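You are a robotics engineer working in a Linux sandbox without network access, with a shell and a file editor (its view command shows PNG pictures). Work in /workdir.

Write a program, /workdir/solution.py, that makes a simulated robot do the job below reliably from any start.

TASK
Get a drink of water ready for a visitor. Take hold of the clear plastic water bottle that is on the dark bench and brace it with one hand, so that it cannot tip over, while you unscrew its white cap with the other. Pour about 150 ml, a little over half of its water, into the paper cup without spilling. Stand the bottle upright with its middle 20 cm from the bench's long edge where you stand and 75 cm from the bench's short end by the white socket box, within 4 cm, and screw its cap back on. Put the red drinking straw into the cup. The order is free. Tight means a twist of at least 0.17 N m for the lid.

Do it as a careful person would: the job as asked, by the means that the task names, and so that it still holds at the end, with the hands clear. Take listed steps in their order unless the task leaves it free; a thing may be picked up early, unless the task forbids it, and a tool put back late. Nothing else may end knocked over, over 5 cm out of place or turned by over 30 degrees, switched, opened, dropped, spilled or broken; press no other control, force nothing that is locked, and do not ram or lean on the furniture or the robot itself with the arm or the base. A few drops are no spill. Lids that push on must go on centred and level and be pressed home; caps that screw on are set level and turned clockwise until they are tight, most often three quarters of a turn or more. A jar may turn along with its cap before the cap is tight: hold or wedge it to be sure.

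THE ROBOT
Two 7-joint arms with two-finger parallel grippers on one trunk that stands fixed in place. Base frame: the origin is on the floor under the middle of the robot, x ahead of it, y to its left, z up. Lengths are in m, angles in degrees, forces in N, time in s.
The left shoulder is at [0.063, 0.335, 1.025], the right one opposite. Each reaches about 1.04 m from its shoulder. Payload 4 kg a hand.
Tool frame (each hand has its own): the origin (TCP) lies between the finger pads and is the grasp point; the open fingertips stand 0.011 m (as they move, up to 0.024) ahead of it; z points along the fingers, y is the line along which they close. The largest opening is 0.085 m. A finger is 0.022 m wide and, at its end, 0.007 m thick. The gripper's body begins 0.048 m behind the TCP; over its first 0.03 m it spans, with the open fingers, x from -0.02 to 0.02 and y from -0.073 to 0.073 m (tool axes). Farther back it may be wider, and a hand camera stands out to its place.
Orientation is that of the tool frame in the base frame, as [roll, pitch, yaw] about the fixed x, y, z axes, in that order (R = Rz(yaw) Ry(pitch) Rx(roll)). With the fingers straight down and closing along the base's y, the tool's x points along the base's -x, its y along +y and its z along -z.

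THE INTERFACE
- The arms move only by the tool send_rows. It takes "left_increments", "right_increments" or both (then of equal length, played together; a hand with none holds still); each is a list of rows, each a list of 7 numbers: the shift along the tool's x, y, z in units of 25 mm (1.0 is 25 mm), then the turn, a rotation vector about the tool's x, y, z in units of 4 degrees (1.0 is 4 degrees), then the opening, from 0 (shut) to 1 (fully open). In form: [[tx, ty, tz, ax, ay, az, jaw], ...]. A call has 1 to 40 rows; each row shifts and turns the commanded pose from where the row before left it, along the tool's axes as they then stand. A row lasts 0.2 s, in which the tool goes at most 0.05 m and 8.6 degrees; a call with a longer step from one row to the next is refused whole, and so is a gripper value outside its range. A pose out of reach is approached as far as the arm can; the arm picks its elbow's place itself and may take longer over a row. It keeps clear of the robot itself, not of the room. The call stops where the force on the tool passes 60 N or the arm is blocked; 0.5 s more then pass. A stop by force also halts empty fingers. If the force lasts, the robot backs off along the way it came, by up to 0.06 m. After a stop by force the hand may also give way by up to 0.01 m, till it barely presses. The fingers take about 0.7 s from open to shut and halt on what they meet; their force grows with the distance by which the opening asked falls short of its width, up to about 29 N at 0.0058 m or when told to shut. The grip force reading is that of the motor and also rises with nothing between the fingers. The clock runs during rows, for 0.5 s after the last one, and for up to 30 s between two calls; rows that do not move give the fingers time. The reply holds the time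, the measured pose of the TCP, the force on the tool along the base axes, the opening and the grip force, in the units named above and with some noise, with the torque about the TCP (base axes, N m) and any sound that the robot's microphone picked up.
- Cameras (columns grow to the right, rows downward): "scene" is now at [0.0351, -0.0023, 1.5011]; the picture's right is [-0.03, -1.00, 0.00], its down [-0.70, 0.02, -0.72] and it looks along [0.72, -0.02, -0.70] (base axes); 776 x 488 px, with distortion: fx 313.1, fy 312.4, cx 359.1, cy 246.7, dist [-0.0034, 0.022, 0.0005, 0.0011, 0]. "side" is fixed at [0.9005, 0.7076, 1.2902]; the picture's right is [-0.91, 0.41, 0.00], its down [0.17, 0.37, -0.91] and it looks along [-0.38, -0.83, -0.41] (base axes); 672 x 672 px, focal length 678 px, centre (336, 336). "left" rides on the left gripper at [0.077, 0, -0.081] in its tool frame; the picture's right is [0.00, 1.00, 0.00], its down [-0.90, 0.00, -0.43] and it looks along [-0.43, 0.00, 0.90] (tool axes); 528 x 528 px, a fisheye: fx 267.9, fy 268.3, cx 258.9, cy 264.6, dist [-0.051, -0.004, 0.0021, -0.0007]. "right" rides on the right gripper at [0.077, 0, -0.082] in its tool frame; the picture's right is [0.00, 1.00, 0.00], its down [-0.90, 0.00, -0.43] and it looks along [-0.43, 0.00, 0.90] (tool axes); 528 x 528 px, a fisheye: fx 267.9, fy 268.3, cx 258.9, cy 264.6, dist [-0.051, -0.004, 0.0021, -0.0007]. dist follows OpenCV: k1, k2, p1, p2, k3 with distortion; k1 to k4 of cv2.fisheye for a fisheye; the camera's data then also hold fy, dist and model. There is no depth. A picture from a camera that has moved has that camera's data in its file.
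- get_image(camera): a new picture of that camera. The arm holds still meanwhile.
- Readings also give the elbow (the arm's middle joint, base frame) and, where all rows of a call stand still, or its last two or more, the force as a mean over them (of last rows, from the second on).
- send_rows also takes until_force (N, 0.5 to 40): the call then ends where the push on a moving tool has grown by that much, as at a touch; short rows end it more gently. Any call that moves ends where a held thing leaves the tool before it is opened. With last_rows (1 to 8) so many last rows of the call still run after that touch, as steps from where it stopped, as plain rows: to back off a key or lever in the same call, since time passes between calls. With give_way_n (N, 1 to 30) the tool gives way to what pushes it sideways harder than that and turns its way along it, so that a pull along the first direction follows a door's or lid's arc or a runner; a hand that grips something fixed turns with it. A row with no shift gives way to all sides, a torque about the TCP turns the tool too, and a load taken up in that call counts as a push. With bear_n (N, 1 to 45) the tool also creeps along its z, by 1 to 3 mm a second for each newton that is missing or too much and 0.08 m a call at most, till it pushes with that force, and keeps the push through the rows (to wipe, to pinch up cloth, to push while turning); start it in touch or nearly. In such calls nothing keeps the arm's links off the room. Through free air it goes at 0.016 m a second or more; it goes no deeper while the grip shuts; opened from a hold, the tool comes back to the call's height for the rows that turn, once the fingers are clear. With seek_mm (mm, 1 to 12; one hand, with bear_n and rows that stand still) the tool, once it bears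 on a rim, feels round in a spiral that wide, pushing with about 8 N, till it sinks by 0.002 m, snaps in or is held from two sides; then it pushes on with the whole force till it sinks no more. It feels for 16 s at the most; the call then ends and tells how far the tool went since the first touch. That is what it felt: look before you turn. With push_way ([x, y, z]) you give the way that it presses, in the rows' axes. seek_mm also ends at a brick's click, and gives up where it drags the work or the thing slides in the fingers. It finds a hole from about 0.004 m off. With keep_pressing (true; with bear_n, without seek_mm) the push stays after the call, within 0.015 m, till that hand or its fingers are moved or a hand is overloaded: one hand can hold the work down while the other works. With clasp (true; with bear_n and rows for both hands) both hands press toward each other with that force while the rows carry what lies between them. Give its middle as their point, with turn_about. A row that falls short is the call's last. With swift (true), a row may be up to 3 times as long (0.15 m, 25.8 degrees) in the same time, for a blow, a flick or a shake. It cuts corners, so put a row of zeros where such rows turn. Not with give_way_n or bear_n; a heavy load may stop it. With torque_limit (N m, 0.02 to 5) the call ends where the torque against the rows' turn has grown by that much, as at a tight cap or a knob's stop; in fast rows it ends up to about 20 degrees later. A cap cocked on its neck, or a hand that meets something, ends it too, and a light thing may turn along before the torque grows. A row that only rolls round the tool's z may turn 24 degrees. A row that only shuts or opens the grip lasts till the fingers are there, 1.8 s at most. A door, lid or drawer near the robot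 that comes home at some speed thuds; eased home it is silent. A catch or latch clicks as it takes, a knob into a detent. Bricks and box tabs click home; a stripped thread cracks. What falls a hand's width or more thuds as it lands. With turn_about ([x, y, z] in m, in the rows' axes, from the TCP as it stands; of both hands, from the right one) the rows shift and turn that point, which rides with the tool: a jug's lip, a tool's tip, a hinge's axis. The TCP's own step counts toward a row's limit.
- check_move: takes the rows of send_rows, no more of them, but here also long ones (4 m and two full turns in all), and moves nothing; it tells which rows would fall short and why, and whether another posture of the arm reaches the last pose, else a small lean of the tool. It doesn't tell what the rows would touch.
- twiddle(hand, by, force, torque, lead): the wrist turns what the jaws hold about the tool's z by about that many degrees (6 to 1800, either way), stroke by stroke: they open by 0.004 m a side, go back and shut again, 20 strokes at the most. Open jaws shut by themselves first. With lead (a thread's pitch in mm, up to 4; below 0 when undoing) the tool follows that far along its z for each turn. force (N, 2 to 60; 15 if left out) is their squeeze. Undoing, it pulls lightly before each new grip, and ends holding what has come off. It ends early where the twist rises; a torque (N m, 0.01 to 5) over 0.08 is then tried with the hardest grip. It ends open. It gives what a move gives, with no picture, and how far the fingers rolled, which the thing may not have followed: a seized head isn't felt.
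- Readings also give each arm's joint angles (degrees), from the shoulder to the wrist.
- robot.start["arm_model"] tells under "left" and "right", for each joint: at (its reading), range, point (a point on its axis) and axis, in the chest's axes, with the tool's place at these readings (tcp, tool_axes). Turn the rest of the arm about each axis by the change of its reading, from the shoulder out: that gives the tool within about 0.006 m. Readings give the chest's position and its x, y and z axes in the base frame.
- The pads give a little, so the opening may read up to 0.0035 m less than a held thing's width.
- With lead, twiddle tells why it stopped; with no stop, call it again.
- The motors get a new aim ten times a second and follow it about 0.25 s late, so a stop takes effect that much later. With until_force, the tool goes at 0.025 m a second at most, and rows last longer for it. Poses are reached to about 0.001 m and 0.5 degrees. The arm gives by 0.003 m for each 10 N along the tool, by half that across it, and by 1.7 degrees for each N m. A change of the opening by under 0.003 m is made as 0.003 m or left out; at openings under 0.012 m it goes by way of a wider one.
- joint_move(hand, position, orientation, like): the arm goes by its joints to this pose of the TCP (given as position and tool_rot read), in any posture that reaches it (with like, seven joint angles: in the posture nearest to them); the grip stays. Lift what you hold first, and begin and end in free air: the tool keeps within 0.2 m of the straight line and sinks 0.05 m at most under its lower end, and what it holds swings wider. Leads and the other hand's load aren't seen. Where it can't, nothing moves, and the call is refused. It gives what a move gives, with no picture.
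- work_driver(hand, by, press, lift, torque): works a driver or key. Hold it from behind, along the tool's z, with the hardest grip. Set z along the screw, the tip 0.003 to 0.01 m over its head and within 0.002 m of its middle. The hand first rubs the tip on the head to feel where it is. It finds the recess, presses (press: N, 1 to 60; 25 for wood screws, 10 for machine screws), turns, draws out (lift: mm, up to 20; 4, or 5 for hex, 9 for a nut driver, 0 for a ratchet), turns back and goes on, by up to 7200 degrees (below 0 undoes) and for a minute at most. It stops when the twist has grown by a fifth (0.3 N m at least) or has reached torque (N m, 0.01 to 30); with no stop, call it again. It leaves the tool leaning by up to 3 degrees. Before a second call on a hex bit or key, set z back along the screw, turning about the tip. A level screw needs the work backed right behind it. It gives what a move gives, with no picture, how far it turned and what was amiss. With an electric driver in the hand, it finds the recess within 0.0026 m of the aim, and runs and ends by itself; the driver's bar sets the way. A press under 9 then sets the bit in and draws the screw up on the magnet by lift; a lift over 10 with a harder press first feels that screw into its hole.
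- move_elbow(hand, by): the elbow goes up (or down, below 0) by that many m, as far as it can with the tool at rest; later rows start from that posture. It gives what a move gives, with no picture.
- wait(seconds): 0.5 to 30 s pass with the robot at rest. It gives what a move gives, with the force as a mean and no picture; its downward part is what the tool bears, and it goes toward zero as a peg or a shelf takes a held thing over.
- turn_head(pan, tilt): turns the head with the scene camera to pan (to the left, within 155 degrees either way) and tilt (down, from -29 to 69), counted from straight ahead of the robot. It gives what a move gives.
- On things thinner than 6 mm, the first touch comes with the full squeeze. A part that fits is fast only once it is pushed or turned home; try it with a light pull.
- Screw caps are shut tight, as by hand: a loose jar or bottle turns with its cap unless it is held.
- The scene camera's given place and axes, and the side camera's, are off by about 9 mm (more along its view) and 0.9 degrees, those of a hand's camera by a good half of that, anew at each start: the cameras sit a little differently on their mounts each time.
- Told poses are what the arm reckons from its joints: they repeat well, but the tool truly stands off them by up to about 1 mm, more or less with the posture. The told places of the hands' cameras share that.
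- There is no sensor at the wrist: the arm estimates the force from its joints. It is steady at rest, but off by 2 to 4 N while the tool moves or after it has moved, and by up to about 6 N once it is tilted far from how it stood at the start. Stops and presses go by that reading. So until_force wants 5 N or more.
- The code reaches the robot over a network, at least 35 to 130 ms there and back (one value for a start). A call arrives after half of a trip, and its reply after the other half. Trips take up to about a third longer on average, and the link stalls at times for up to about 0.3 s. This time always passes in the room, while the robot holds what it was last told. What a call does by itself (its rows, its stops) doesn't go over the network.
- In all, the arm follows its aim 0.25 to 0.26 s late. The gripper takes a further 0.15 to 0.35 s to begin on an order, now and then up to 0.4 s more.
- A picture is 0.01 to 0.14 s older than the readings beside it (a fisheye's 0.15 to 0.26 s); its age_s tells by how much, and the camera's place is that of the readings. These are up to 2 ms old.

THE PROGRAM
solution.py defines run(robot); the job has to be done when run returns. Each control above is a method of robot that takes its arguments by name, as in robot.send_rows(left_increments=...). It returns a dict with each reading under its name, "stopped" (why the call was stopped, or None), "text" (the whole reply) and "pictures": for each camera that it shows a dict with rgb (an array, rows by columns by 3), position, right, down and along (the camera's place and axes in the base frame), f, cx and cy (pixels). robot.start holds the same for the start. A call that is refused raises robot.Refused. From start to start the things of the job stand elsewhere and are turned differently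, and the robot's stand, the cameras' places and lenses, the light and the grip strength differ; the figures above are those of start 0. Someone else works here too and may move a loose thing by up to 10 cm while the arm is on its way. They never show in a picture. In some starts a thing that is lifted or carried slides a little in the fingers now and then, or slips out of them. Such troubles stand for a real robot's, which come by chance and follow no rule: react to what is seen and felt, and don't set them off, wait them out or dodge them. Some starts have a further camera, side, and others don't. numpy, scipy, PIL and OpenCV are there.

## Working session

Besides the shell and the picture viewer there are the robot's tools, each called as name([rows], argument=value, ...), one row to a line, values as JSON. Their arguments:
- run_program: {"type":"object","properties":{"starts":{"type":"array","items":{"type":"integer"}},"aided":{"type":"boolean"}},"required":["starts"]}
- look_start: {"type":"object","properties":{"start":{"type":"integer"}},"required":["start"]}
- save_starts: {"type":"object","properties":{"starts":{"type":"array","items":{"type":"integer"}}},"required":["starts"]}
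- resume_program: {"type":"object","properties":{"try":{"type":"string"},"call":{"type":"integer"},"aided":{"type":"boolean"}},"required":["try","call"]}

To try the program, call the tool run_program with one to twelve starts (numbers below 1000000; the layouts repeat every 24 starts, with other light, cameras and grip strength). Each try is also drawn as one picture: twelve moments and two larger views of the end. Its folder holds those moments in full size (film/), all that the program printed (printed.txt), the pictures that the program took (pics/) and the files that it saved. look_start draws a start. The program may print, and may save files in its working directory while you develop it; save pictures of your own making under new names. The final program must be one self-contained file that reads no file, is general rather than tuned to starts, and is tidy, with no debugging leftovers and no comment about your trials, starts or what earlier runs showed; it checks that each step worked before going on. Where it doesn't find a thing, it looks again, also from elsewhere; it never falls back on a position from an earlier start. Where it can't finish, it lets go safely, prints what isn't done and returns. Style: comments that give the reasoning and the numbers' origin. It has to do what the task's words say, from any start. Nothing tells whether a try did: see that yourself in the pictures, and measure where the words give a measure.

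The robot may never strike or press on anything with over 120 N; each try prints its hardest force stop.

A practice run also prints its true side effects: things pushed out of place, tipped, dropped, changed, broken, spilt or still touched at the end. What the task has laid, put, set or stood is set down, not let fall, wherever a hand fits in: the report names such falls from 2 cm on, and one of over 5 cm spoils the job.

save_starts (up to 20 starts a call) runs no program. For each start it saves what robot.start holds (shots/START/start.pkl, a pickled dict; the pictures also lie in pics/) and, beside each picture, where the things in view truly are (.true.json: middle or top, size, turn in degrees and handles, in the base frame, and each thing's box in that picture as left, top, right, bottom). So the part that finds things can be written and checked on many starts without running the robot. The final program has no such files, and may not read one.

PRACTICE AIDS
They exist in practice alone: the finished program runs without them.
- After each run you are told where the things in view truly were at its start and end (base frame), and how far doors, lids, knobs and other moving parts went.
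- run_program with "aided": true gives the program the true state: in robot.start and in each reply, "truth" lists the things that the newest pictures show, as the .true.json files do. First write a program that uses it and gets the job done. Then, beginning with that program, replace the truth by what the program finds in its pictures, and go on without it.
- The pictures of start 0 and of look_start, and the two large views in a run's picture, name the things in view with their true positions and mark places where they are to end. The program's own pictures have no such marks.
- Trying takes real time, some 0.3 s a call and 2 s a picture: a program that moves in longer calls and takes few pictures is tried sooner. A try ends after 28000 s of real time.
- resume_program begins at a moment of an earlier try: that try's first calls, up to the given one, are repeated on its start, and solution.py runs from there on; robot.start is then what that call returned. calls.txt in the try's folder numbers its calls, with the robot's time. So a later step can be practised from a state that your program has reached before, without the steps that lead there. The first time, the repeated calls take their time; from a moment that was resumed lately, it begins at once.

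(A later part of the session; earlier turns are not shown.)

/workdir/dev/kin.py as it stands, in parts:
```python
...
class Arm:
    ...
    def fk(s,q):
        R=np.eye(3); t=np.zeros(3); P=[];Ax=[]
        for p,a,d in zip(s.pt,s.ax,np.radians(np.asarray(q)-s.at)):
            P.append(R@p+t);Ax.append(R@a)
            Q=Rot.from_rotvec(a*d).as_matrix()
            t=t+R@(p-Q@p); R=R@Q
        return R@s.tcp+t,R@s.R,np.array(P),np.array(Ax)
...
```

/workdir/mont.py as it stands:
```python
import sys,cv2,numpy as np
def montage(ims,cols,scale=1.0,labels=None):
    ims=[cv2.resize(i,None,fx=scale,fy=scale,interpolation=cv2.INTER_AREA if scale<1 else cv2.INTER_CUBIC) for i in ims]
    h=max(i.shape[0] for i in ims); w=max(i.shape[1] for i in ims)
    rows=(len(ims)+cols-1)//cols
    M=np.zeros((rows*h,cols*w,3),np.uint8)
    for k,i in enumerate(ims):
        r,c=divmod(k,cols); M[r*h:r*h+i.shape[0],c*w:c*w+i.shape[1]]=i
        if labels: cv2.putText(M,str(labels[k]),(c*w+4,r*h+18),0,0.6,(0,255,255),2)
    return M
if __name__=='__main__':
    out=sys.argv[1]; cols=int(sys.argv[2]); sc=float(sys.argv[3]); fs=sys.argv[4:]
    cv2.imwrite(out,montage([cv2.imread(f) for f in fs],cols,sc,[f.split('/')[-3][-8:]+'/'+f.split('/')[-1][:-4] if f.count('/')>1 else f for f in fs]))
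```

```bash
cd /workdir && cat > dev/core.py <<'E'
import itertools

import cv2
import numpy as np
from scipy import ndimage, optimize
from scipy.spatial.transform import Rotation

UP = np.array([0.0, 0.0, 1.0])
BENCH_Z = 0.79
FULL_OPEN = 0.085

BOTTLE_PROFILE = np.array([(0.0, 0.032), (0.128, 0.032), (0.150, 0.025), (0.180, 0.0145), (0.188, 0.0165), (0.201, 0.0135)])
BOTTLE_H, BOTTLE_R = 0.201, 0.032
CAP_TOP, CAP_H, CAP_R = 0.204, 0.012, 0.016
CUP_H, CUP_R = 0.112, 0.045
STRAW_L, STRAW_R = 0.225, 0.0035
GRIP_H = 0.095

SHOULDER = {'left': np.array([0.06, 0.33, 1.025]), 'right': np.array([0.06, -0.33, 1.025])}
UPPER_ARM, FOREARM, HAND = 0.4208, 0.3143, 0.3093


class Failure(Exception):
    """A step could not be done."""


def unit(v):
    v = np.asarray(v, float)
    return v / np.linalg.norm(v, axis=-1, keepdims=True)


def turn(axis, degrees):
    return Rotation.from_rotvec(unit(axis) * np.radians(degrees)).as_matrix()


def heading(yaw):
    return np.array([np.cos(np.radians(yaw)), np.sin(np.radians(yaw)), 0.0])


def bearing(v):
    return float(np.degrees(np.arctan2(v[1], v[0])))


def at(xy, height):
    return np.array([xy[0], xy[1], BENCH_Z + height])


def aim(yaw, dip=0.0):
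    level = np.column_stack([UP, np.cross(heading(yaw), UP), heading(yaw)])
    return level @ turn([0, -1, 0], -dip).T if False else level @ turn([0, 1, 0], -dip)


def between(a, b, step=0.02, angle=5.0):
    w = Rotation.from_matrix(a[1].T @ b[1]).as_rotvec()
    n = int(np.ceil(max(np.linalg.norm(b[0] - a[0]) / step, np.degrees(np.linalg.norm(w)) / angle, 1)))
    return [(a[0] + (b[0] - a[0]) * k / n, a[1] @ Rotation.from_rotvec(w * k / n).as_matrix())
            for k in range(1, n + 1)]


def fill_in(way, **size):
    return [way[0]] + [pose for a, b in zip(way, way[1:]) for pose in between(a, b, **size)]


def posture(hand, pose):
    p, R = pose
    to_wrist = p - HAND * R[:, 2] - SHOULDER[hand]
    span = np.linalg.norm(to_wrist)
    d = np.clip(span, 0.15, UPPER_ARM + FOREARM - 1e-6)
    bend = np.degrees(np.arccos((d * d - UPPER_ARM ** 2 - FOREARM ** 2) / (2 * UPPER_ARM * FOREARM)))
    lift = np.degrees(np.arccos(to_wrist[2] / span) - np.arccos((d * d + UPPER_ARM ** 2 - FOREARM ** 2) / (2 * UPPER_ARM * d)))
    swing = bearing(to_wrist)
    plane = turn(UP, swing)
    left_over = (plane @ turn([0, 1, 0], lift + bend)).T @ R @ np.diag([-1.0, -1.0, 1.0])
    z = left_over[:, 2]
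    roll = np.degrees(np.arctan(z[1] / (z[0] or 1e-9)))
    pitch = np.degrees(np.arctan2(z @ heading(roll), z[2]))
    spin = bearing(((turn(UP, roll) @ turn([0, 1, 0], pitch)).T @ left_over)[:, 0])
    s = 1 if hand == 'left' else -1
    joints = [-s * swing, lift, 0.0, bend, s * roll, pitch, s * spin]
    elbow = SHOULDER[hand] + UPPER_ARM * (plane @ turn([0, 1, 0], lift))[:, 2]
    slack = min(UPPER_ARM + FOREARM - 0.003 - span, 0.002 * min(143 - bend, 116 - abs(pitch), 170 - abs(spin)))
    return [float(j) for j in joints], elbow, slack


def hand_balls(width):
    y = width / 2 + 0.005
    balls = [(0, s * y, z, 0.012) for s in (-1, 1) for z in (0.008, -0.012)]
    balls += [(0, s * (y + 0.052) / 2, -0.032, 0.018) for s in (-1, 1)]
    balls += [(0, s * 0.052, z, 0.022) for s in (-1, 1) for z in (-0.055, -0.08)]
    balls += [(0, 0, z, 0.042) for z in (-0.09, -0.115, -0.14)]
    balls += [(0, 0, z, 0.049) for z in np.arange(-0.17, -0.33, -0.025)]
    balls += [(0.088, 0, -0.087, 0.024), (-0.042, 0, -0.095, 0.028)]
    balls += [(0.065, y, -0.148, 0.026) for y in (-0.028, 0.028)]
    return np.array(balls)


def bottle_balls():
    heights = np.arange(0.012, BOTTLE_H, 0.012)
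    return np.array([(h - GRIP_H, 0, 0, np.interp(h, *BOTTLE_PROFILE.T)) for h in heights])


def clearance(way, balls, posts):
    centres = np.concatenate([p + balls[:, :3] @ R.T for p, R in way])
    radii = np.tile(balls[:, 3], len(way))
    least = 1.0
    for xy, radius, height in posts:
        out = np.maximum(np.linalg.norm(centres[:, :2] - xy, axis=1) - radius, 0)
        over = np.maximum(centres[:, 2] - BENCH_Z - height, 0)
        least = min(least, (np.hypot(out, over) - radii).min())
    return least


def slack(hand, way):
    return min(posture(hand, pose)[2] for pose in way)


class Rig:
    def __init__(self, robot):
        self.robot = robot
        self.now = robot.start
        self.opening = {hand: FULL_OPEN for hand in SHOULDER}

    def call(self, name, **arguments):
        reply = getattr(self.robot, name)(**arguments)
        if 'left_position' in reply:
            self.now = reply
        LOG(self, name, arguments, reply)
        return reply

    def pose(self, hand):
        rotation = Rotation.from_euler('xyz', self.now[hand + '_tool_rot'], degrees=True)
        return np.array(self.now[hand + '_position']), rotation.as_matrix()

    def width(self, hand):
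        return self.now[hand + '_grip_width']

    def squeeze(self, hand):
        return self.now[hand + '_grasp_force']

    def send(self, hand, rows, **options):
        jaw = self.opening[hand] / FULL_OPEN
        rows = [[float(v) for v in row] + [jaw] for row in rows]
        return self.call('send_rows', **{hand + '_increments': rows}, **options)

    def move(self, hand, *way, step=0.025, angle=6.0, **options):
        poses = fill_in([self.pose(hand), *way], step=step, angle=angle)
        rows = [np.r_[a[1].T @ (b[0] - a[0]) / 0.025, Rotation.from_matrix(a[1].T @ b[1]).as_rotvec(degrees=True) / 4]
                for a, b in zip(poses, poses[1:])]
        for part in np.array_split(rows, -(-len(rows) // 40)):
            stopped = self.send(hand, part, **options)['stopped']
            if stopped:
                return stopped

    def shift(self, hand, by, **options):
        p, R = self.pose(hand)
        return self.move(hand, (p + by, R), **options)

    def swing(self, hand, pose):
        self.call('joint_move', hand=hand, position=pose[0].tolist(), like=posture(hand, pose)[0],
                  orientation=Rotation.from_matrix(pose[1]).as_euler('xyz', degrees=True).tolist())

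    def raise_elbow(self, hand):
        top = posture(hand, self.pose(hand))[1]
        elbow = np.array(self.now[hand + '_elbow'])
        if np.linalg.norm(top - elbow) > 0.08:
            self.call('move_elbow', hand=hand, by=float(top[2] - elbow[2] + 0.01))

    def grip(self, hand, opening):
        self.opening[hand] = opening
        self.send(hand, [np.zeros(6)])

    def picture(self, camera):
        return self.call('get_image', camera=camera)['pictures'][camera]
E
sed -i 's/    return level @ turn(\[0, -1, 0\], -dip).T if False else level/    return level/' dev/core.py
cat > dev/log.py <<'E'
import pickle, json
np.set_printoptions(precision=4, suppress=True, linewidth=200)
TRUTH = {}
SHOTS = []
TAG = ['']
def LOG(rig, name, arguments, reply):
    if name == 'get_image':
        cam = arguments['camera']
        fresh = {}
        for t in reply.get('truth', []):
            if t['name'] in ('water bottle', 'paper cup', 'lid', 'drinking straw', 'demo bench'):
                if t['name'] == 'water bottle' and t['centre'][1] < -0.55: continue
                TRUTH[t['name']] = fresh[t['name']] = t
        pic = dict(reply['pictures'][cam])
        pic['rgb'] = cv2.imencode('.png', pic['rgb'][..., ::-1])[1].tobytes()
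        SHOTS.append(dict(tag=TAG[0], cam=cam, pic=pic, truth=dict(TRUTH), fresh=list(fresh), now={k: v for k, v in rig.now.items() if k not in ('pictures', 'truth', 'text')}))
        short = ' '.join('%s%s/%s/%s' % (k[-3:], v['centre'], v['yaw'], v['tilt']) for k, v in fresh.items() if 'centre' in v)
        print('   pic', len(SHOTS) - 1, cam, TAG[0], short)
        return
    hand = arguments.get('hand') or ('left' if 'left_increments' in arguments else 'right')
    extra = [l for l in reply['text'].split('\n') if not l.startswith(('t:', 'left_', 'right_', 'chest', 'head', 'left joints', 'right joints'))]
    print('  ', '%.1f' % reply['t'], name[:7], hand[0], reply[hand + '_position'], 'q', [round(q) for q in reply[hand + '_joint angles']], 'F', reply[hand + '_contact_force'], 'w', reply[hand + '_grip_width'], reply[hand + '_grasp_force'], ' | '.join(extra)[:260])
def SAVE():
    pickle.dump(SHOTS, open('shots.pkl', 'wb'))
E
cat > dev/proto.py <<'E'
HOLD = 0.053
def true(name): return np.array(TRUTH[name]['centre'])
class Job:
    def __init__(self, robot):
        self.rig = Rig(robot)
    def look(self, cam, tag):
        TAG[0] = tag
        return self.rig.picture(cam)
    def posts(self, bottle=False):
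        return [(self.cup, CUP_R, CUP_H)] + ([(self.bottle, BOTTLE_R, CAP_TOP)] if bottle else [])
    def upd(self):
        self.bottle, self.cup = true('water bottle')[:2], true('paper cup')[:2]
    def survey(self):
        r = self.rig
        r.swing('left', (np.array([0.55, 0.33, 1.16]), aim(-5, 58)))
        r.swing('right', (np.array([0.55, -0.2, 1.16]), aim(10, 55)))
        self.look('left', 'survey'); self.look('right', 'survey'); self.look('scene', 'survey')
        self.upd()
        top = TRUTH['demo bench']['top']
        self.edge, self.end = top[0] - 0.37, top[1] - 0.68
        self.station = np.array([self.edge + (0.036 if self.edge > 0.65 else 0.06), 0.36])
    def plan_grasp(self):
        radial = bearing(at(self.bottle, 0) - SHOULDER['right']); best = None
        for dip in (0, 15, 30):
            for yaw in radial + np.arange(-50, 51, 5):
                grasp = (at(self.bottle, GRIP_H), aim(yaw))
                near = (grasp[0] - 0.1 * heading(yaw), aim(yaw, dip))
                high = (near[0] + 0.24 * UP - 0.02 * heading(yaw), aim(yaw, 25))
                way = fill_in([high, near, grasp], step=0.03, angle=10)
                room, sl = clearance(way, hand_balls(FULL_OPEN), self.posts()), slack('right', way)
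                score = min(room, 0.035) + min(sl, 0.02) - 1e-4 * abs(yaw - radial) - 3e-4 * dip
                if room > 0.008 and sl > 0 and (best is None or score > best[0]): best = score, high, near, grasp, room, sl, yaw, dip
        print('grasp plan', best[4:]); return best[1:4]
    def take_bottle(self):
        r = self.rig
        high, near, grasp = self.plan_grasp()
        r.swing('right', high); self.look('right', 'high'); self.upd()
        high, near, grasp = self.plan_grasp()
        r.move('right', high, ((high[0] + near[0]) / 2, aim(bearing(grasp[1][:, 2]), 15))); self.look('right', 'mid'); self.upd()
        high, near, grasp = self.plan_grasp()
        r.move('right', near); self.look('right', 'near'); self.upd()
        high, near, grasp = self.plan_grasp()
        r.move('right', near, grasp, step=0.015); self.look('right', 'around')
        r.grip('right', HOLD); self.look('right', 'held')
    def carry(self, goal, yaw):
        r = self.rig; p, R = r.pose('right')
        balls = np.vstack([hand_balls(0.057), bottle_balls()])
        for lift in (0.02, 0.05, 0.08, 0.11, 0.14):
            way = [(at(p, GRIP_H + lift), R), (at(goal, GRIP_H + lift), aim(yaw))]
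            if clearance(fill_in(way), balls, self.posts()) > 0.012: break
        print('carry lift', lift)
        if way[0][0][2] - p[2] > 0.005:
            r.move('right', way[0], step=0.01); self.look('right', 'lifted')
        r.move('right', way[1], step=0.02); r.raise_elbow('right')
        if lift > 0.02: r.move('right', (at(goal, GRIP_H + 0.02), aim(yaw)), step=0.015)
        self.look('right', 'carried')
    def set_down(self):
        r = self.rig; p, R = r.pose('right')
        r.move('right', (at(p, GRIP_H - 0.004), R), step=0.004, until_force=6)
        self.look('right', 'down')
        r.grip('right', FULL_OPEN); self.look('right', 'released'); self.upd()
    def regrip(self):
        r = self.rig; p, R = r.pose('right')
        r.move('right', (at(self.bottle, GRIP_H), aim(bearing(R[:, 2]))), step=0.01)
        r.grip('right', HOLD); self.look('right', 'regripped'); self.upd()
    def sight(self, tag):
        r = self.rig
        for yaw in (-90, 90):
            r.move('left', (at(self.bottle, CAP_TOP + 0.035) - 0.035 * heading(yaw), aim(yaw * 0.99, 90)), angle=8)
            self.look('left', tag)
        self.upd()
    def unscrew(self):
        r = self.rig
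        r.move('left', (at(self.bottle, CAP_TOP + 0.07) - [0.06, 0, 0], aim(0, 90))); self.look('left', 'capfar')
        r.opening['left'] = 0.05
        self.sight('cap')
        cap = true('lid')
        r.move('left', (at(cap, CAP_TOP + 0.03), aim(0, 90)), angle=8)
        r.move('left', (at(cap, CAP_TOP + 0.01), aim(0, 90)), step=0.008); self.look('left', 'oncap')
        reply = r.call('twiddle', hand='left', by=-900, force=20, torque=1.0, lead=-3); print(reply['stopped'], [k for k in reply if not k.startswith(('left', 'right'))])
        r.opening['left'] = 0.0
        self.look('left', 'capoff'); self.look('right', 'capoff')
        p, R = r.pose('left')
        r.move('left', (at(p, CAP_TOP + 0.033), R), step=0.006)
        yaw = bearing(R[:, 0])
        r.move('left', (at(p, CAP_TOP + 0.04) + [-0.02, 0.08, 0], aim(yaw / 2, 90)), (at(p, CAP_TOP + 0.04) + [-0.02, 0.1, 0], aim(0, 90)), angle=8)
        self.look('left', 'parked'); self.look('right', 'open')
    def pour_pose(self, yaw, tilt):
        roll = np.interp(tilt, (45, 75), (0, 25))
        R = turn(heading(yaw), tilt) @ aim(yaw) @ turn([1, 0, 0], -roll)
        ahead = heading(yaw - 90)
        back = np.interp(tilt, (0, 45, 70), (0.16, 0.05, -0.002))
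        t = np.radians(tilt)
        mouth = at(self.cup, CUP_H) - back * ahead
        h = np.linspace(0, BOTTLE_H, 60); rad = np.interp(h, *BOTTLE_PROFILE.T)
        along = -back + (h - BOTTLE_H) * np.sin(t) + rad * np.cos(t)
        height = (h - BOTTLE_H) * np.cos(t) - rad * np.sin(t)
        rise = 0.015 - CUP_H - height.min() + 0.005
        over = along > -CUP_R - 0.012
        if over.any(): rise = max(rise, 0.008 - height[over].min())
        return mouth + rise * UP - (BOTTLE_H - GRIP_H) * R[:, 0], R
    def pour(self):
        r = self.rig
        yaw = max(5, bearing(at(self.cup, 0) - SHOULDER['right']) + 8)
        p, R = self.pour_pose(yaw, 0)
        self.carry(p[:2], yaw); self.upd()
        r.move('right', *[self.pour_pose(yaw, t) for t in (0, 15, 30, 45)], angle=3, step=0.012); self.look('right', 'tilt45'); self.upd()
        r.move('right', *[self.pour_pose(yaw, t) for t in (55, 65, 70, 75)], angle=2, step=0.008); self.look('right', 'tilt75'); self.upd()
        for t in (81, 84, 86, 88, 90, 91):
            r.move('right', self.pour_pose(yaw, t), angle=0.7, step=0.005)
            r.call('wait', seconds=2.0); self.look('right', 'tilt%d' % t)
        r.move('right', self.pour_pose(yaw, 78), angle=2, step=0.008)
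        r.call('wait', seconds=1.5); self.look('right', 'poured')
        r.move('right', *[self.pour_pose(yaw, t) for t in (70, 65, 55, 45, 30, 15, 0)], angle=3, step=0.012)
    def screw_on(self):
        r = self.rig
        self.sight('neck')
        p, R = r.pose('left'); off = R.T @ (true('lid') - p)
        R = aim(0, 90); xy = self.bottle - (R @ off)[:2]
        r.move('left', (at(xy, CAP_TOP + 0.03), R), angle=8); self.look('left', 'overneck')
        r.move('left', (at(xy, CAP_TOP + 0.006), R), step=0.003, until_force=5); self.look('left', 'onneck'); self.look('right', 'onneck')
        reply = r.call('twiddle', hand='left', by=720, force=20, torque=0.3, lead=3); print(reply['stopped'])
        r.opening['left'] = 0.05
        self.look('right', 'tight'); self.look('left', 'tight')
        p, R = r.pose('left')
        r.move('left', (at(p, CAP_TOP + 0.035), R), step=0.01)
        r.move('left', (np.array([0.6, 0.45, 1.1]), aim(0, 80)))
    def straw(self):
        r = self.rig; best = None
        mid = true('drinking straw'); d = heading(TRUTH['drinking straw']['yaw'] + 90)
        for hand, sign, lean, tilt in itertools.product(SHOULDER, (1, -1), (15, 25), (0, 6, -6, 12, -12)):
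            e = sign * d
            R = turn(e, tilt) @ aim(bearing(-e), 90 + lean)
            along = R.T @ e
            grip = at(mid - (0.165 - STRAW_L / 2) * e, STRAW_R)
            corner = np.array([0.011, 0, 0.0235])
            p = at(grip, 0) - R @ corner
            way = fill_in([(p + 0.07 * UP - 0.04 * heading(0), R), (p, R)], step=0.03)
            room, sl = clearance(way, hand_balls(0.025), self.posts(True)), slack(hand, way)
            if room < 0.008 or sl < 0: continue
            tip = R.T @ (grip + 0.165 * e - p)
            radial = bearing(at(self.cup, 0) - SHOULDER[hand])
            for yaw, slant in itertools.product(radial + np.array([0, -15, 15]), (-20, -10, 0, 10, 20, 25)):
                R2 = aim(yaw, lean - slant)
                p2 = at(self.cup, 0.014) + 0.0008 * slant * heading(yaw) - R2 @ tip
                p1 = p2 - 0.125 * (R2 @ along)
                way2 = fill_in([(p1, R2), (p2, R2)], step=0.04)
                room2, sl2 = clearance(way2, hand_balls(0.025), self.posts(True)), slack(hand, way2)
                score = min(room, room2, 0.025) + min(sl, 0.02) + min(sl2, 0.02) - 4e-4 * abs(tilt) - 2e-4 * lean - 1e-4 * abs(slant) - 1e-4 * abs(yaw - radial)
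                if room2 > 0.005 and sl2 > 0 and (best is None or score > best[0]):
                    best = score, hand, (p, R), (p1, R2), (p2, R2), (hand, sign, lean, tilt, yaw, slant, room, room2, sl, sl2)
        _, hand, pick, over, inside, info = best; print('straw plan', info)
        r.opening[hand] = 0.025
        high = (pick[0] + 0.3 * UP - 0.12 * heading(0), pick[1])
        r.swing(hand, high); r.grip(hand, 0.025); self.look(hand, 'strawhigh')
        r.move(hand, (pick[0] + 0.07 * UP - 0.04 * heading(0), pick[1])); self.look(hand, 'strawnear')
        r.move(hand, (pick[0] + 0.012 * UP, pick[1]), step=0.015); self.look(hand, 'strawat')
        r.move(hand, (pick[0] - 0.006 * UP, pick[1]), step=0.003, until_force=6)
        r.grip(hand, 0.005); self.look(hand, 'strawgrip')
        r.shift(hand, 0.03 * UP - 0.02 * heading(0), step=0.01); self.look(hand, 'strawlift')
        r.move(hand, high); self.look(hand, 'strawup')
        r.swing(hand, (over[0] + 0.05 * UP, over[1])); self.look(hand, 'strawover'); self.look('scene', 'strawover')
        r.move(hand, over, inside, step=0.015); self.look(hand, 'strawin')
        r.grip(hand, 0.04); self.look(hand, 'strawfree')
        r.shift(hand, -0.07 * inside[1][:, 2] + 0.02 * UP, step=0.015)
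        r.shift(hand, 0.1 * UP - 0.03 * inside[1][:, 2]); self.look(hand, 'strawdone')
def run(robot):
    job = Job(robot); r = job.rig
    try:
        job.survey(); job.take_bottle()
        yaw = bearing(at(job.station, 0) - SHOULDER['right'])
        job.carry(job.station, yaw); job.set_down(); job.regrip()
        job.unscrew(); job.pour()
        job.carry(job.station, yaw); job.set_down(); job.regrip()
        job.screw_on()
        goal = np.array([job.edge + 0.2, job.end + 0.75]); yaw = bearing(at(goal, 0) - SHOULDER['right'])
        job.carry(goal, yaw); job.set_down()
        r.shift('right', -0.1 * heading(yaw), step=0.015)
        r.move('right', (r.pose('right')[0] + 0.25 * UP, aim(yaw, 15))); job.look('right', 'placed')
        r.swing('right', (np.array([0.5, -0.4, 1.2]), aim(10, 55)))
        job.look('left', 'strawsurvey'); job.upd()
        job.straw()
    finally:
        SAVE()
E
cat dev/core.py dev/log.py dev/proto.py > solution.py; python3 - <<'E'
import sys; sys.path.insert(0,'dev')
from solution import *
import kin,pickle
st=pickle.load(open('shots/0/start.pkl','rb'))
print(aim(0,30))
for h in SHOULDER:
    A=kin.Arm(st,h)
    for pose in [(np.array([0.55,0.1,1.16]),aim(-5,58)),(np.array([0.7,0.1,0.9]),aim(20,0)@turn([0,0,1],70))]:
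        q,e,s=posture(h,pose); p,R,P,_=A.fk(q); print(np.round(q),p-pose[0],abs(R-pose[1]).max(),P[3]-e,s)
E
```

```text
[[ 0.5    0.     0.866]
 [ 0.    -1.     0.   ]
 [ 0.866  0.    -0.5  ]]
[ 33.  11.   0.  82.  17.  59. -34.] [-0.0006 -0.0012 -0.0007] 0.00031255810427731345 [ 0.0031  0.0046 -0.0003] 0.11323199469794375
[ 44.  66.   0.  96. -65. -82.  87.] [-0.0004 -0.0011 -0.0004] 0.000216242259879873 [ 0.0038  0.0039 -0.0003] 0.06824690959391753
[ 54.  35.   0.  45.  27.  83. -58.] [-0.0008  0.0008 -0.0007] 0.0002187020273894183 [ 0.0044 -0.0031 -0.0003] 0.0524064150405813
[ 43.  65.   0.  97. -24. -74. -63.] [-0.0006  0.0011 -0.0004] 0.00020678664437668562 [ 0.0038 -0.0039 -0.0004] 0.08396000523019646
```

run_program(starts=[1], aided=true)

```text
start 1: the program crashed; ended at 245 s after 123 calls; force stops 0; side effects: straw is still touched; picture: runs/008_start1/film.png
truly, at the start (base frame, m): water bottle middle [0.827, -0.113, 0.89], turned 122.0 degrees; paper cup middle [0.784, -0.327, 0.846], turned 17.0 degrees; demo bench top [1.04, 0.04, 0.79], turned -90.0 degrees; drinking straw middle [0.76, 0.087, 0.793], turned 0.0 degrees
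truly, at the end (base frame, m): water bottle middle [0.871, 0.11, 0.89], turned 132.0 degrees; paper cup middle [0.784, -0.327, 0.846], turned 17.0 degrees; demo bench top [1.04, 0.04, 0.79], turned -90.0 degrees; drinking straw middle [0.641, 0.088, 1.09], turned 0.0 degrees; lid middle [0.871, 0.11, 0.988], turned 44.0 degrees
truly, parts that move: button slides from 0 (shut) to 2 (open) mm: -0 at the start, -0 to -0 on the way, -0 at the end; kitchen scale tare button slides from 0 (shut) to 2 (open) mm: -0 at the start, -0 to -0 on the way, -0 at the end; turntable plate turns from 0 (shut) to 360 (open) degrees: 0 at the start, 0 to 0 on the way, 0 at the end
, 0.0, 0.9] w 0.0252 0.1 
   pic 51 left strawat tle[0.871, 0.11, 0.89]/132.0/0 cup[0.784, -0.327, 0.846]/17.0/0 raw[0.76, 0.087, 0.793]/0.0/90 lid[0.871, 0.11, 0.988]/44.0/0
   238.7 send_ro l [0.7608, 0.1391, 0.8163] q [5, 71, 1, 32, -26, 77, -89] F [-1.7, 1.4, 3.2] w 0.0252 0.1 stopped in row 6 (left hand): the force on the tool changed by as much as was asked; the commanded pose now lies on the row's line, as far along as the tool got
   239.9 send_ro l [0.7608, 0.1391, 0.8165] q [5, 71, 1, 32, -26, 77, -89] F [-2.1, 1.8, 2.0] w 0.0048 6.3 
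   pic 52 left strawgrip tle[0.871, 0.11, 0.89]/132.0/0 cup[0.784, -0.327, 0.846]/17.0/0 raw[0.76, 0.087, 0.793]/0.0/90 lid[0.871, 0.11, 0.988]/44.0/0
   241.4 send_ro l [0.7398, 0.1392, 0.8463] q [5, 64, 1, 41, -26, 75, -88] F [-0.5, -1.5, -0.3] w 0.0048 5.7 
   pic 53 left strawlift tle[0.871, 0.11, 0.89]/132.0/0 cup[0.784, -0.327, 0.846]/17.0/0 raw[0.74, 0.088, 0.823]/0.0/90 lid[0.871, 0.11, 0.988]/44.0/0
   244.9 send_ro l [0.6405, 0.1396, 1.1158] q [6, 40, 1, 40, -26, 96, -99] F [-2.6, 1.2, 1.0] w 0.0048 5.0 
   pic 54 left strawup tle[0.871, 0.11, 0.89]/132.0/0 cup[0.784, -0.327, 0.846]/17.0/0 raw[0.64, 0.088, 1.091]/0.0/92 lid[0.871, 0.11, 0.988]/44.0/0
Traceback (most recent call last):
  File "solution.py", line 379, in run
    job.straw()
    ~~~~~~~~~^^
  File "solution.py", line 359, in straw
    r.swing(hand, (over[0] + 0.05 * UP, over[1])); self.look(hand, 'strawover'); self.look('scene', 'strawover')
    ~~~~~~~^^^^^^^^^^^^^^^^^^^^^^^^^^^^^^^^^^^^^^
  File "solution.py", line 159, in swing
    self.call('joint_move', hand=hand, position=pose[0].tolist(), like=posture(hand, pose)[0],
    ~~~~~~~~~^^^^^^^^^^^^^^^^^^^^^^^^^^^^^^^^^^^^^^^^^^^^^^^^^^^^^^^^^^^^^^^^^^^^^^^^^^^^^^^^^
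  File "solution.py", line 124, in call
    reply = getattr(self.robot, name)(**arguments)
Refused: it found no way there; nothing moved
```

```bash
cd /workdir; grep -n "plan\|twiddle\|lift \|tight\|None\|stopped" runs/008_start1/printed.txt | cut -c1-330; cat > dev/ds.py <<'E'
import pickle,cv2,numpy as np,glob,sys
sys.path.insert(0,'/workdir')
from mont import montage
def load(run):
    d=glob.glob('/workdir/runs/%03d_*'%run)[0] if isinstance(run,int) else run
    S=pickle.load(open(d+'/shots.pkl','rb'))
    for s in S: s['run']=d.split('/')[-1]
    return S
def rgb(s): return cv2.imdecode(np.frombuffer(s['pic']['rgb'],np.uint8),1)[...,::-1].copy()
def pic(s): p=dict(s['pic']); p['rgb']=rgb(s); return p
if __name__=='__main__':
    S=load(int(sys.argv[1])); cols=int(sys.argv[2]); sc=float(sys.argv[3]); sel=sys.argv[4:]
    T=[(i,s) for i,s in enumerate(S) if s['cam']!='scene' and (str(i) in sel or s['tag'] in sel)]
    cv2.imwrite('/workdir/v/a.png',montage([rgb(s)[...,::-1] for i,s in T],cols,sc,['%d %s'%(i,s['tag']) for i,s in T]))
E
python3 dev/ds.py 8 5 0.68 survey high mid near cap neck tilt75 tilt86 tilt91 poured strawnear strawup
```

```text
6:grasp plan (np.float64(0.07531249955429695), np.float64(0.04818797564651251), np.float64(15.797294095205102), 0)
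9:grasp plan (np.float64(0.07531249955429695), np.float64(0.04818797564651251), np.float64(15.797294095205102), 0)
12:grasp plan (np.float64(0.07531249955429695), np.float64(0.04818797564651251), np.float64(15.797294095205102), 0)
15:grasp plan (np.float64(0.07531249955429695), np.float64(0.04818797564651251), np.float64(15.797294095205102), 0)
20:carry lift 0.02
25:   39.0 send_ro r [0.707, 0.3605, 0.8907] q [43, 79, -8, 56, 3, -44, 6] F [-0.3, 1.6, -1.4] w 0.0564 12.0 stopped in row 7 (right hand): the force on the tool changed by as much as was asked; the commanded pose now lies on the row's line, as far along as the tool got
41:   84.9 twiddle l [0.708, 0.3603, 1.0116] q [3, 54, 26, 29, -20, 100, -161] F [-1.5, 1.0, 0.5] w 0.0307 42.6 fingers rolled: -350.0 | strokes: 3 | stopped: it has come off its thread and is still held
42:it has come off its thread and is still held ['stopped', 'text', 't', 'chest position', 'chest axes', 'head pan, tilt', 'fingers rolled', 'strokes', 'truth', 'pictures']
49:carry lift 0.02
80:carry lift 0.02
83:   153.8 send_ro r [0.7056, 0.3605, 0.8886] q [44, 79, -8, 56, 2, -45, 6] F [0.8, 2.2, 0.3] w 0.0564 12.4 stopped in row 6 (right hand): the force on the tool changed by as much as was asked; the commanded pose now lies on the row's line, as far along as the tool got
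96:   172.0 send_ro l [0.7076, 0.3607, 1.0039] q [-3, 53, 1, 30, -1, 97, 3] F [-2.1, 0.7, 3.0] w 0.0307 43.1 stopped in row 8 (left hand): the force on the tool changed by as much as was asked; the commanded pose now lies on the row's line, as far along as the tool got
99:   201.2 twiddle l [0.7074, 0.3602, 1.001] q [-4, 53, -3, 31, 2, 96, 34] F [-1.1, 1.9, 2.1] w 0.046 0.0 fingers rolled: 250.0 | strokes: 4 | stopped: the twist at the wrist rose to the torque asked for
101:   pic 41 right tight tle[0.707, 0.361, 0.891]/150.0/0 cup[0.784, -0.327, 0.846]/17.0/0 raw[0.76, 0.087, 0.793]/0.0/90 lid[0.707, 0.361, 0.989]/62.0/0
102:   pic 42 left tight tle[0.707, 0.361, 0.891]/150.0/0 cup[0.784, -0.327, 0.846]/17.0/0 raw[0.76, 0.087, 0.793]/0.0/90 lid[0.707, 0.361, 0.989]/62.0/0
105:carry lift 0.02
119:straw plan ('left', -1, 25, 0, np.float64(-42.22244055865788), 0, np.float64(0.0251134503439372), np.float64(0.05158119739957778), np.float64(0.02594293001141501), np.float64(0.028285713371070553))
127:   238.7 send_ro l [0.7608, 0.1391, 0.8163] q [5, 71, 1, 32, -26, 77, -89] F [-1.7, 1.4, 3.2] w 0.0252 0.1 stopped in row 6 (left hand): the force on the tool changed by as much as was asked; the commanded pose now lies on the row's line, as far along as the tool got
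131:   pic 53 left strawlift tle[0.871, 0.11, 0.89]/132.0/0 cup[0.784, -0.327, 0.846]/17.0/0 raw[0.74, 0.088, 0.823]/0.0/90 lid[0.871, 0.11, 0.988]/44.0/0
```

View /workdir/v/a.png

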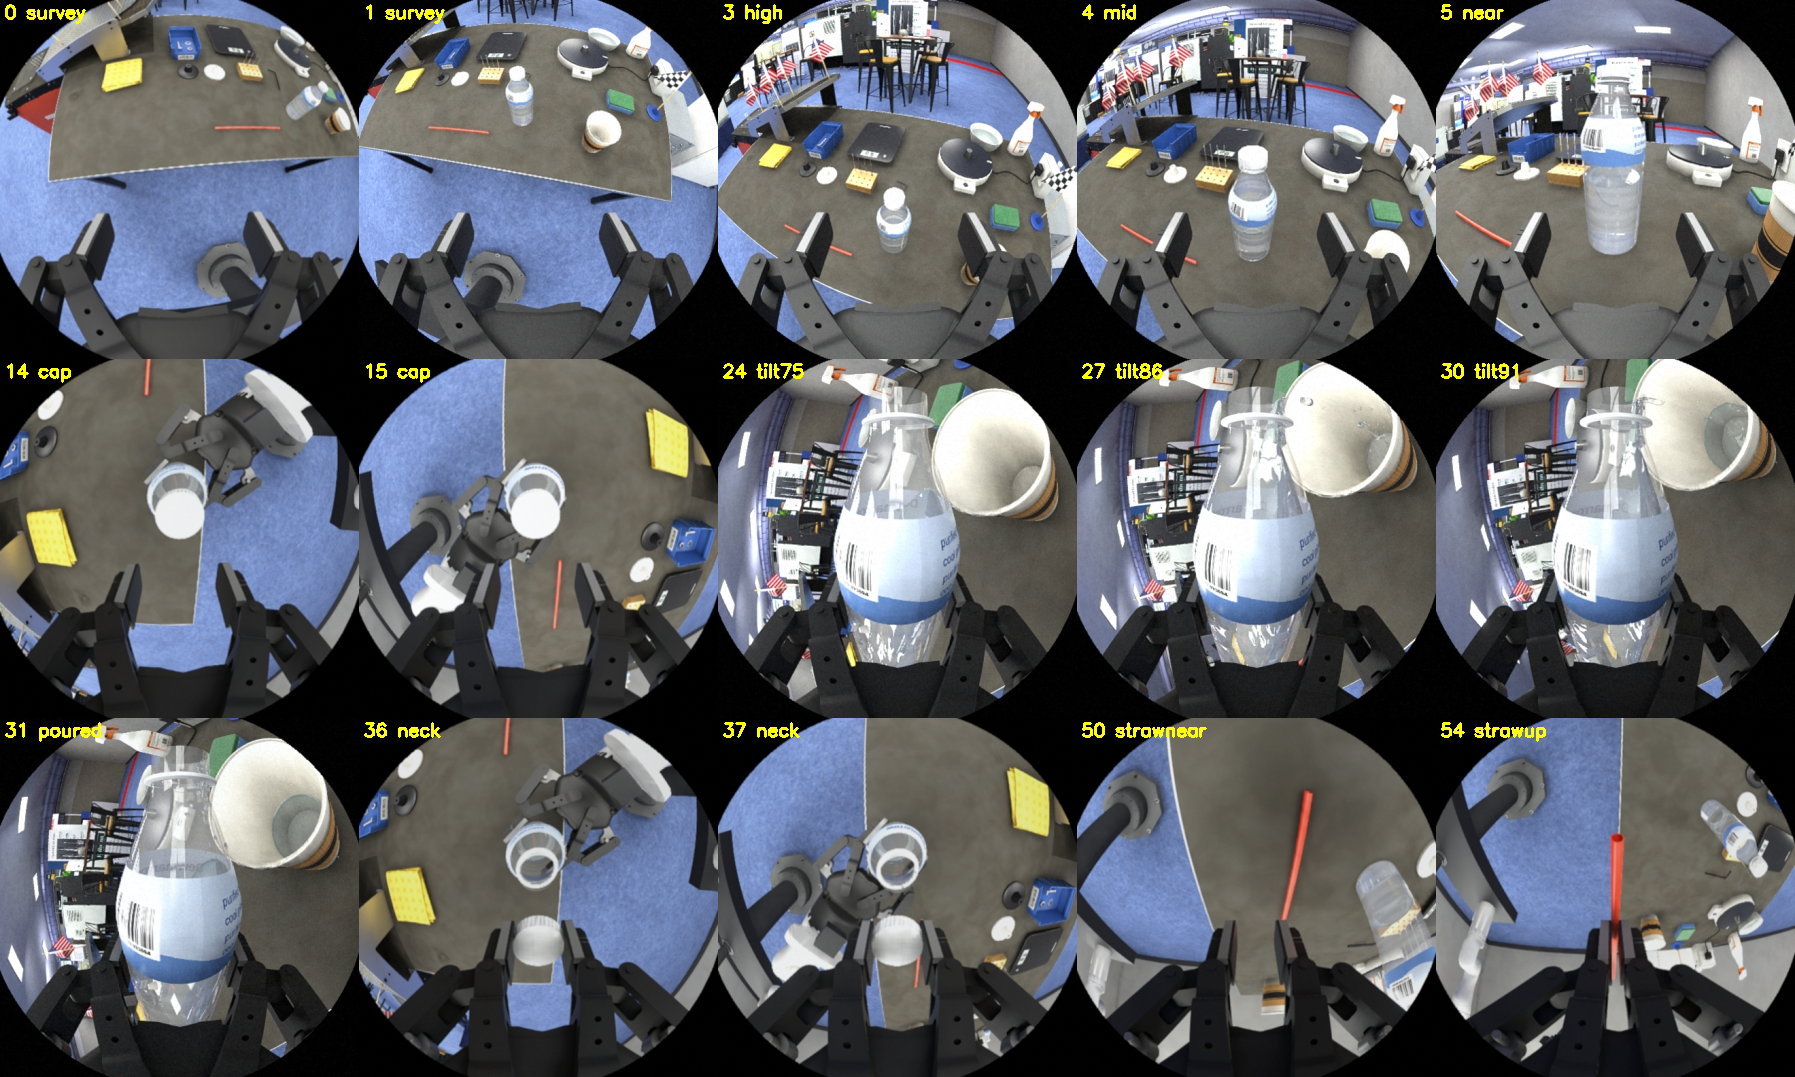

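```bash
cd /workdir; python3 - <<'E'
s=open('dev/proto.py').read()
s=s.replace("r.swing('left', (np.array([0.55, 0.33, 1.16]), aim(-5, 58)))","r.swing('left', (np.array([0.52, 0.33, 1.2]), aim(-10, 45)))")
s=s.replace("r.swing('right', (np.array([0.55, -0.2, 1.16]), aim(10, 55)))","r.swing('right', (np.array([0.52, -0.22, 1.2]), aim(10, 45)))")
s=s.replace("r.swing(hand, (over[0] + 0.05 * UP, over[1]));","r.move(hand, (over[0] + 0.03 * UP, over[1])); r.raise_elbow(hand);")
s=s.replace("(81, 84, 86, 88, 90, 91)","(82, 85, 87, 89, 91, 93, 94)")
s=s.replace("r.swing('right', (np.array([0.5, -0.4, 1.2]), aim(10, 55)))","r.swing('right', (np.array([0.45, -0.5, 1.2]), aim(-10, 60)))")
open('dev/proto.py','w').write(s)
E
cat dev/core.py dev/log.py dev/proto.py > solution.py
```

```text
(no output)
```

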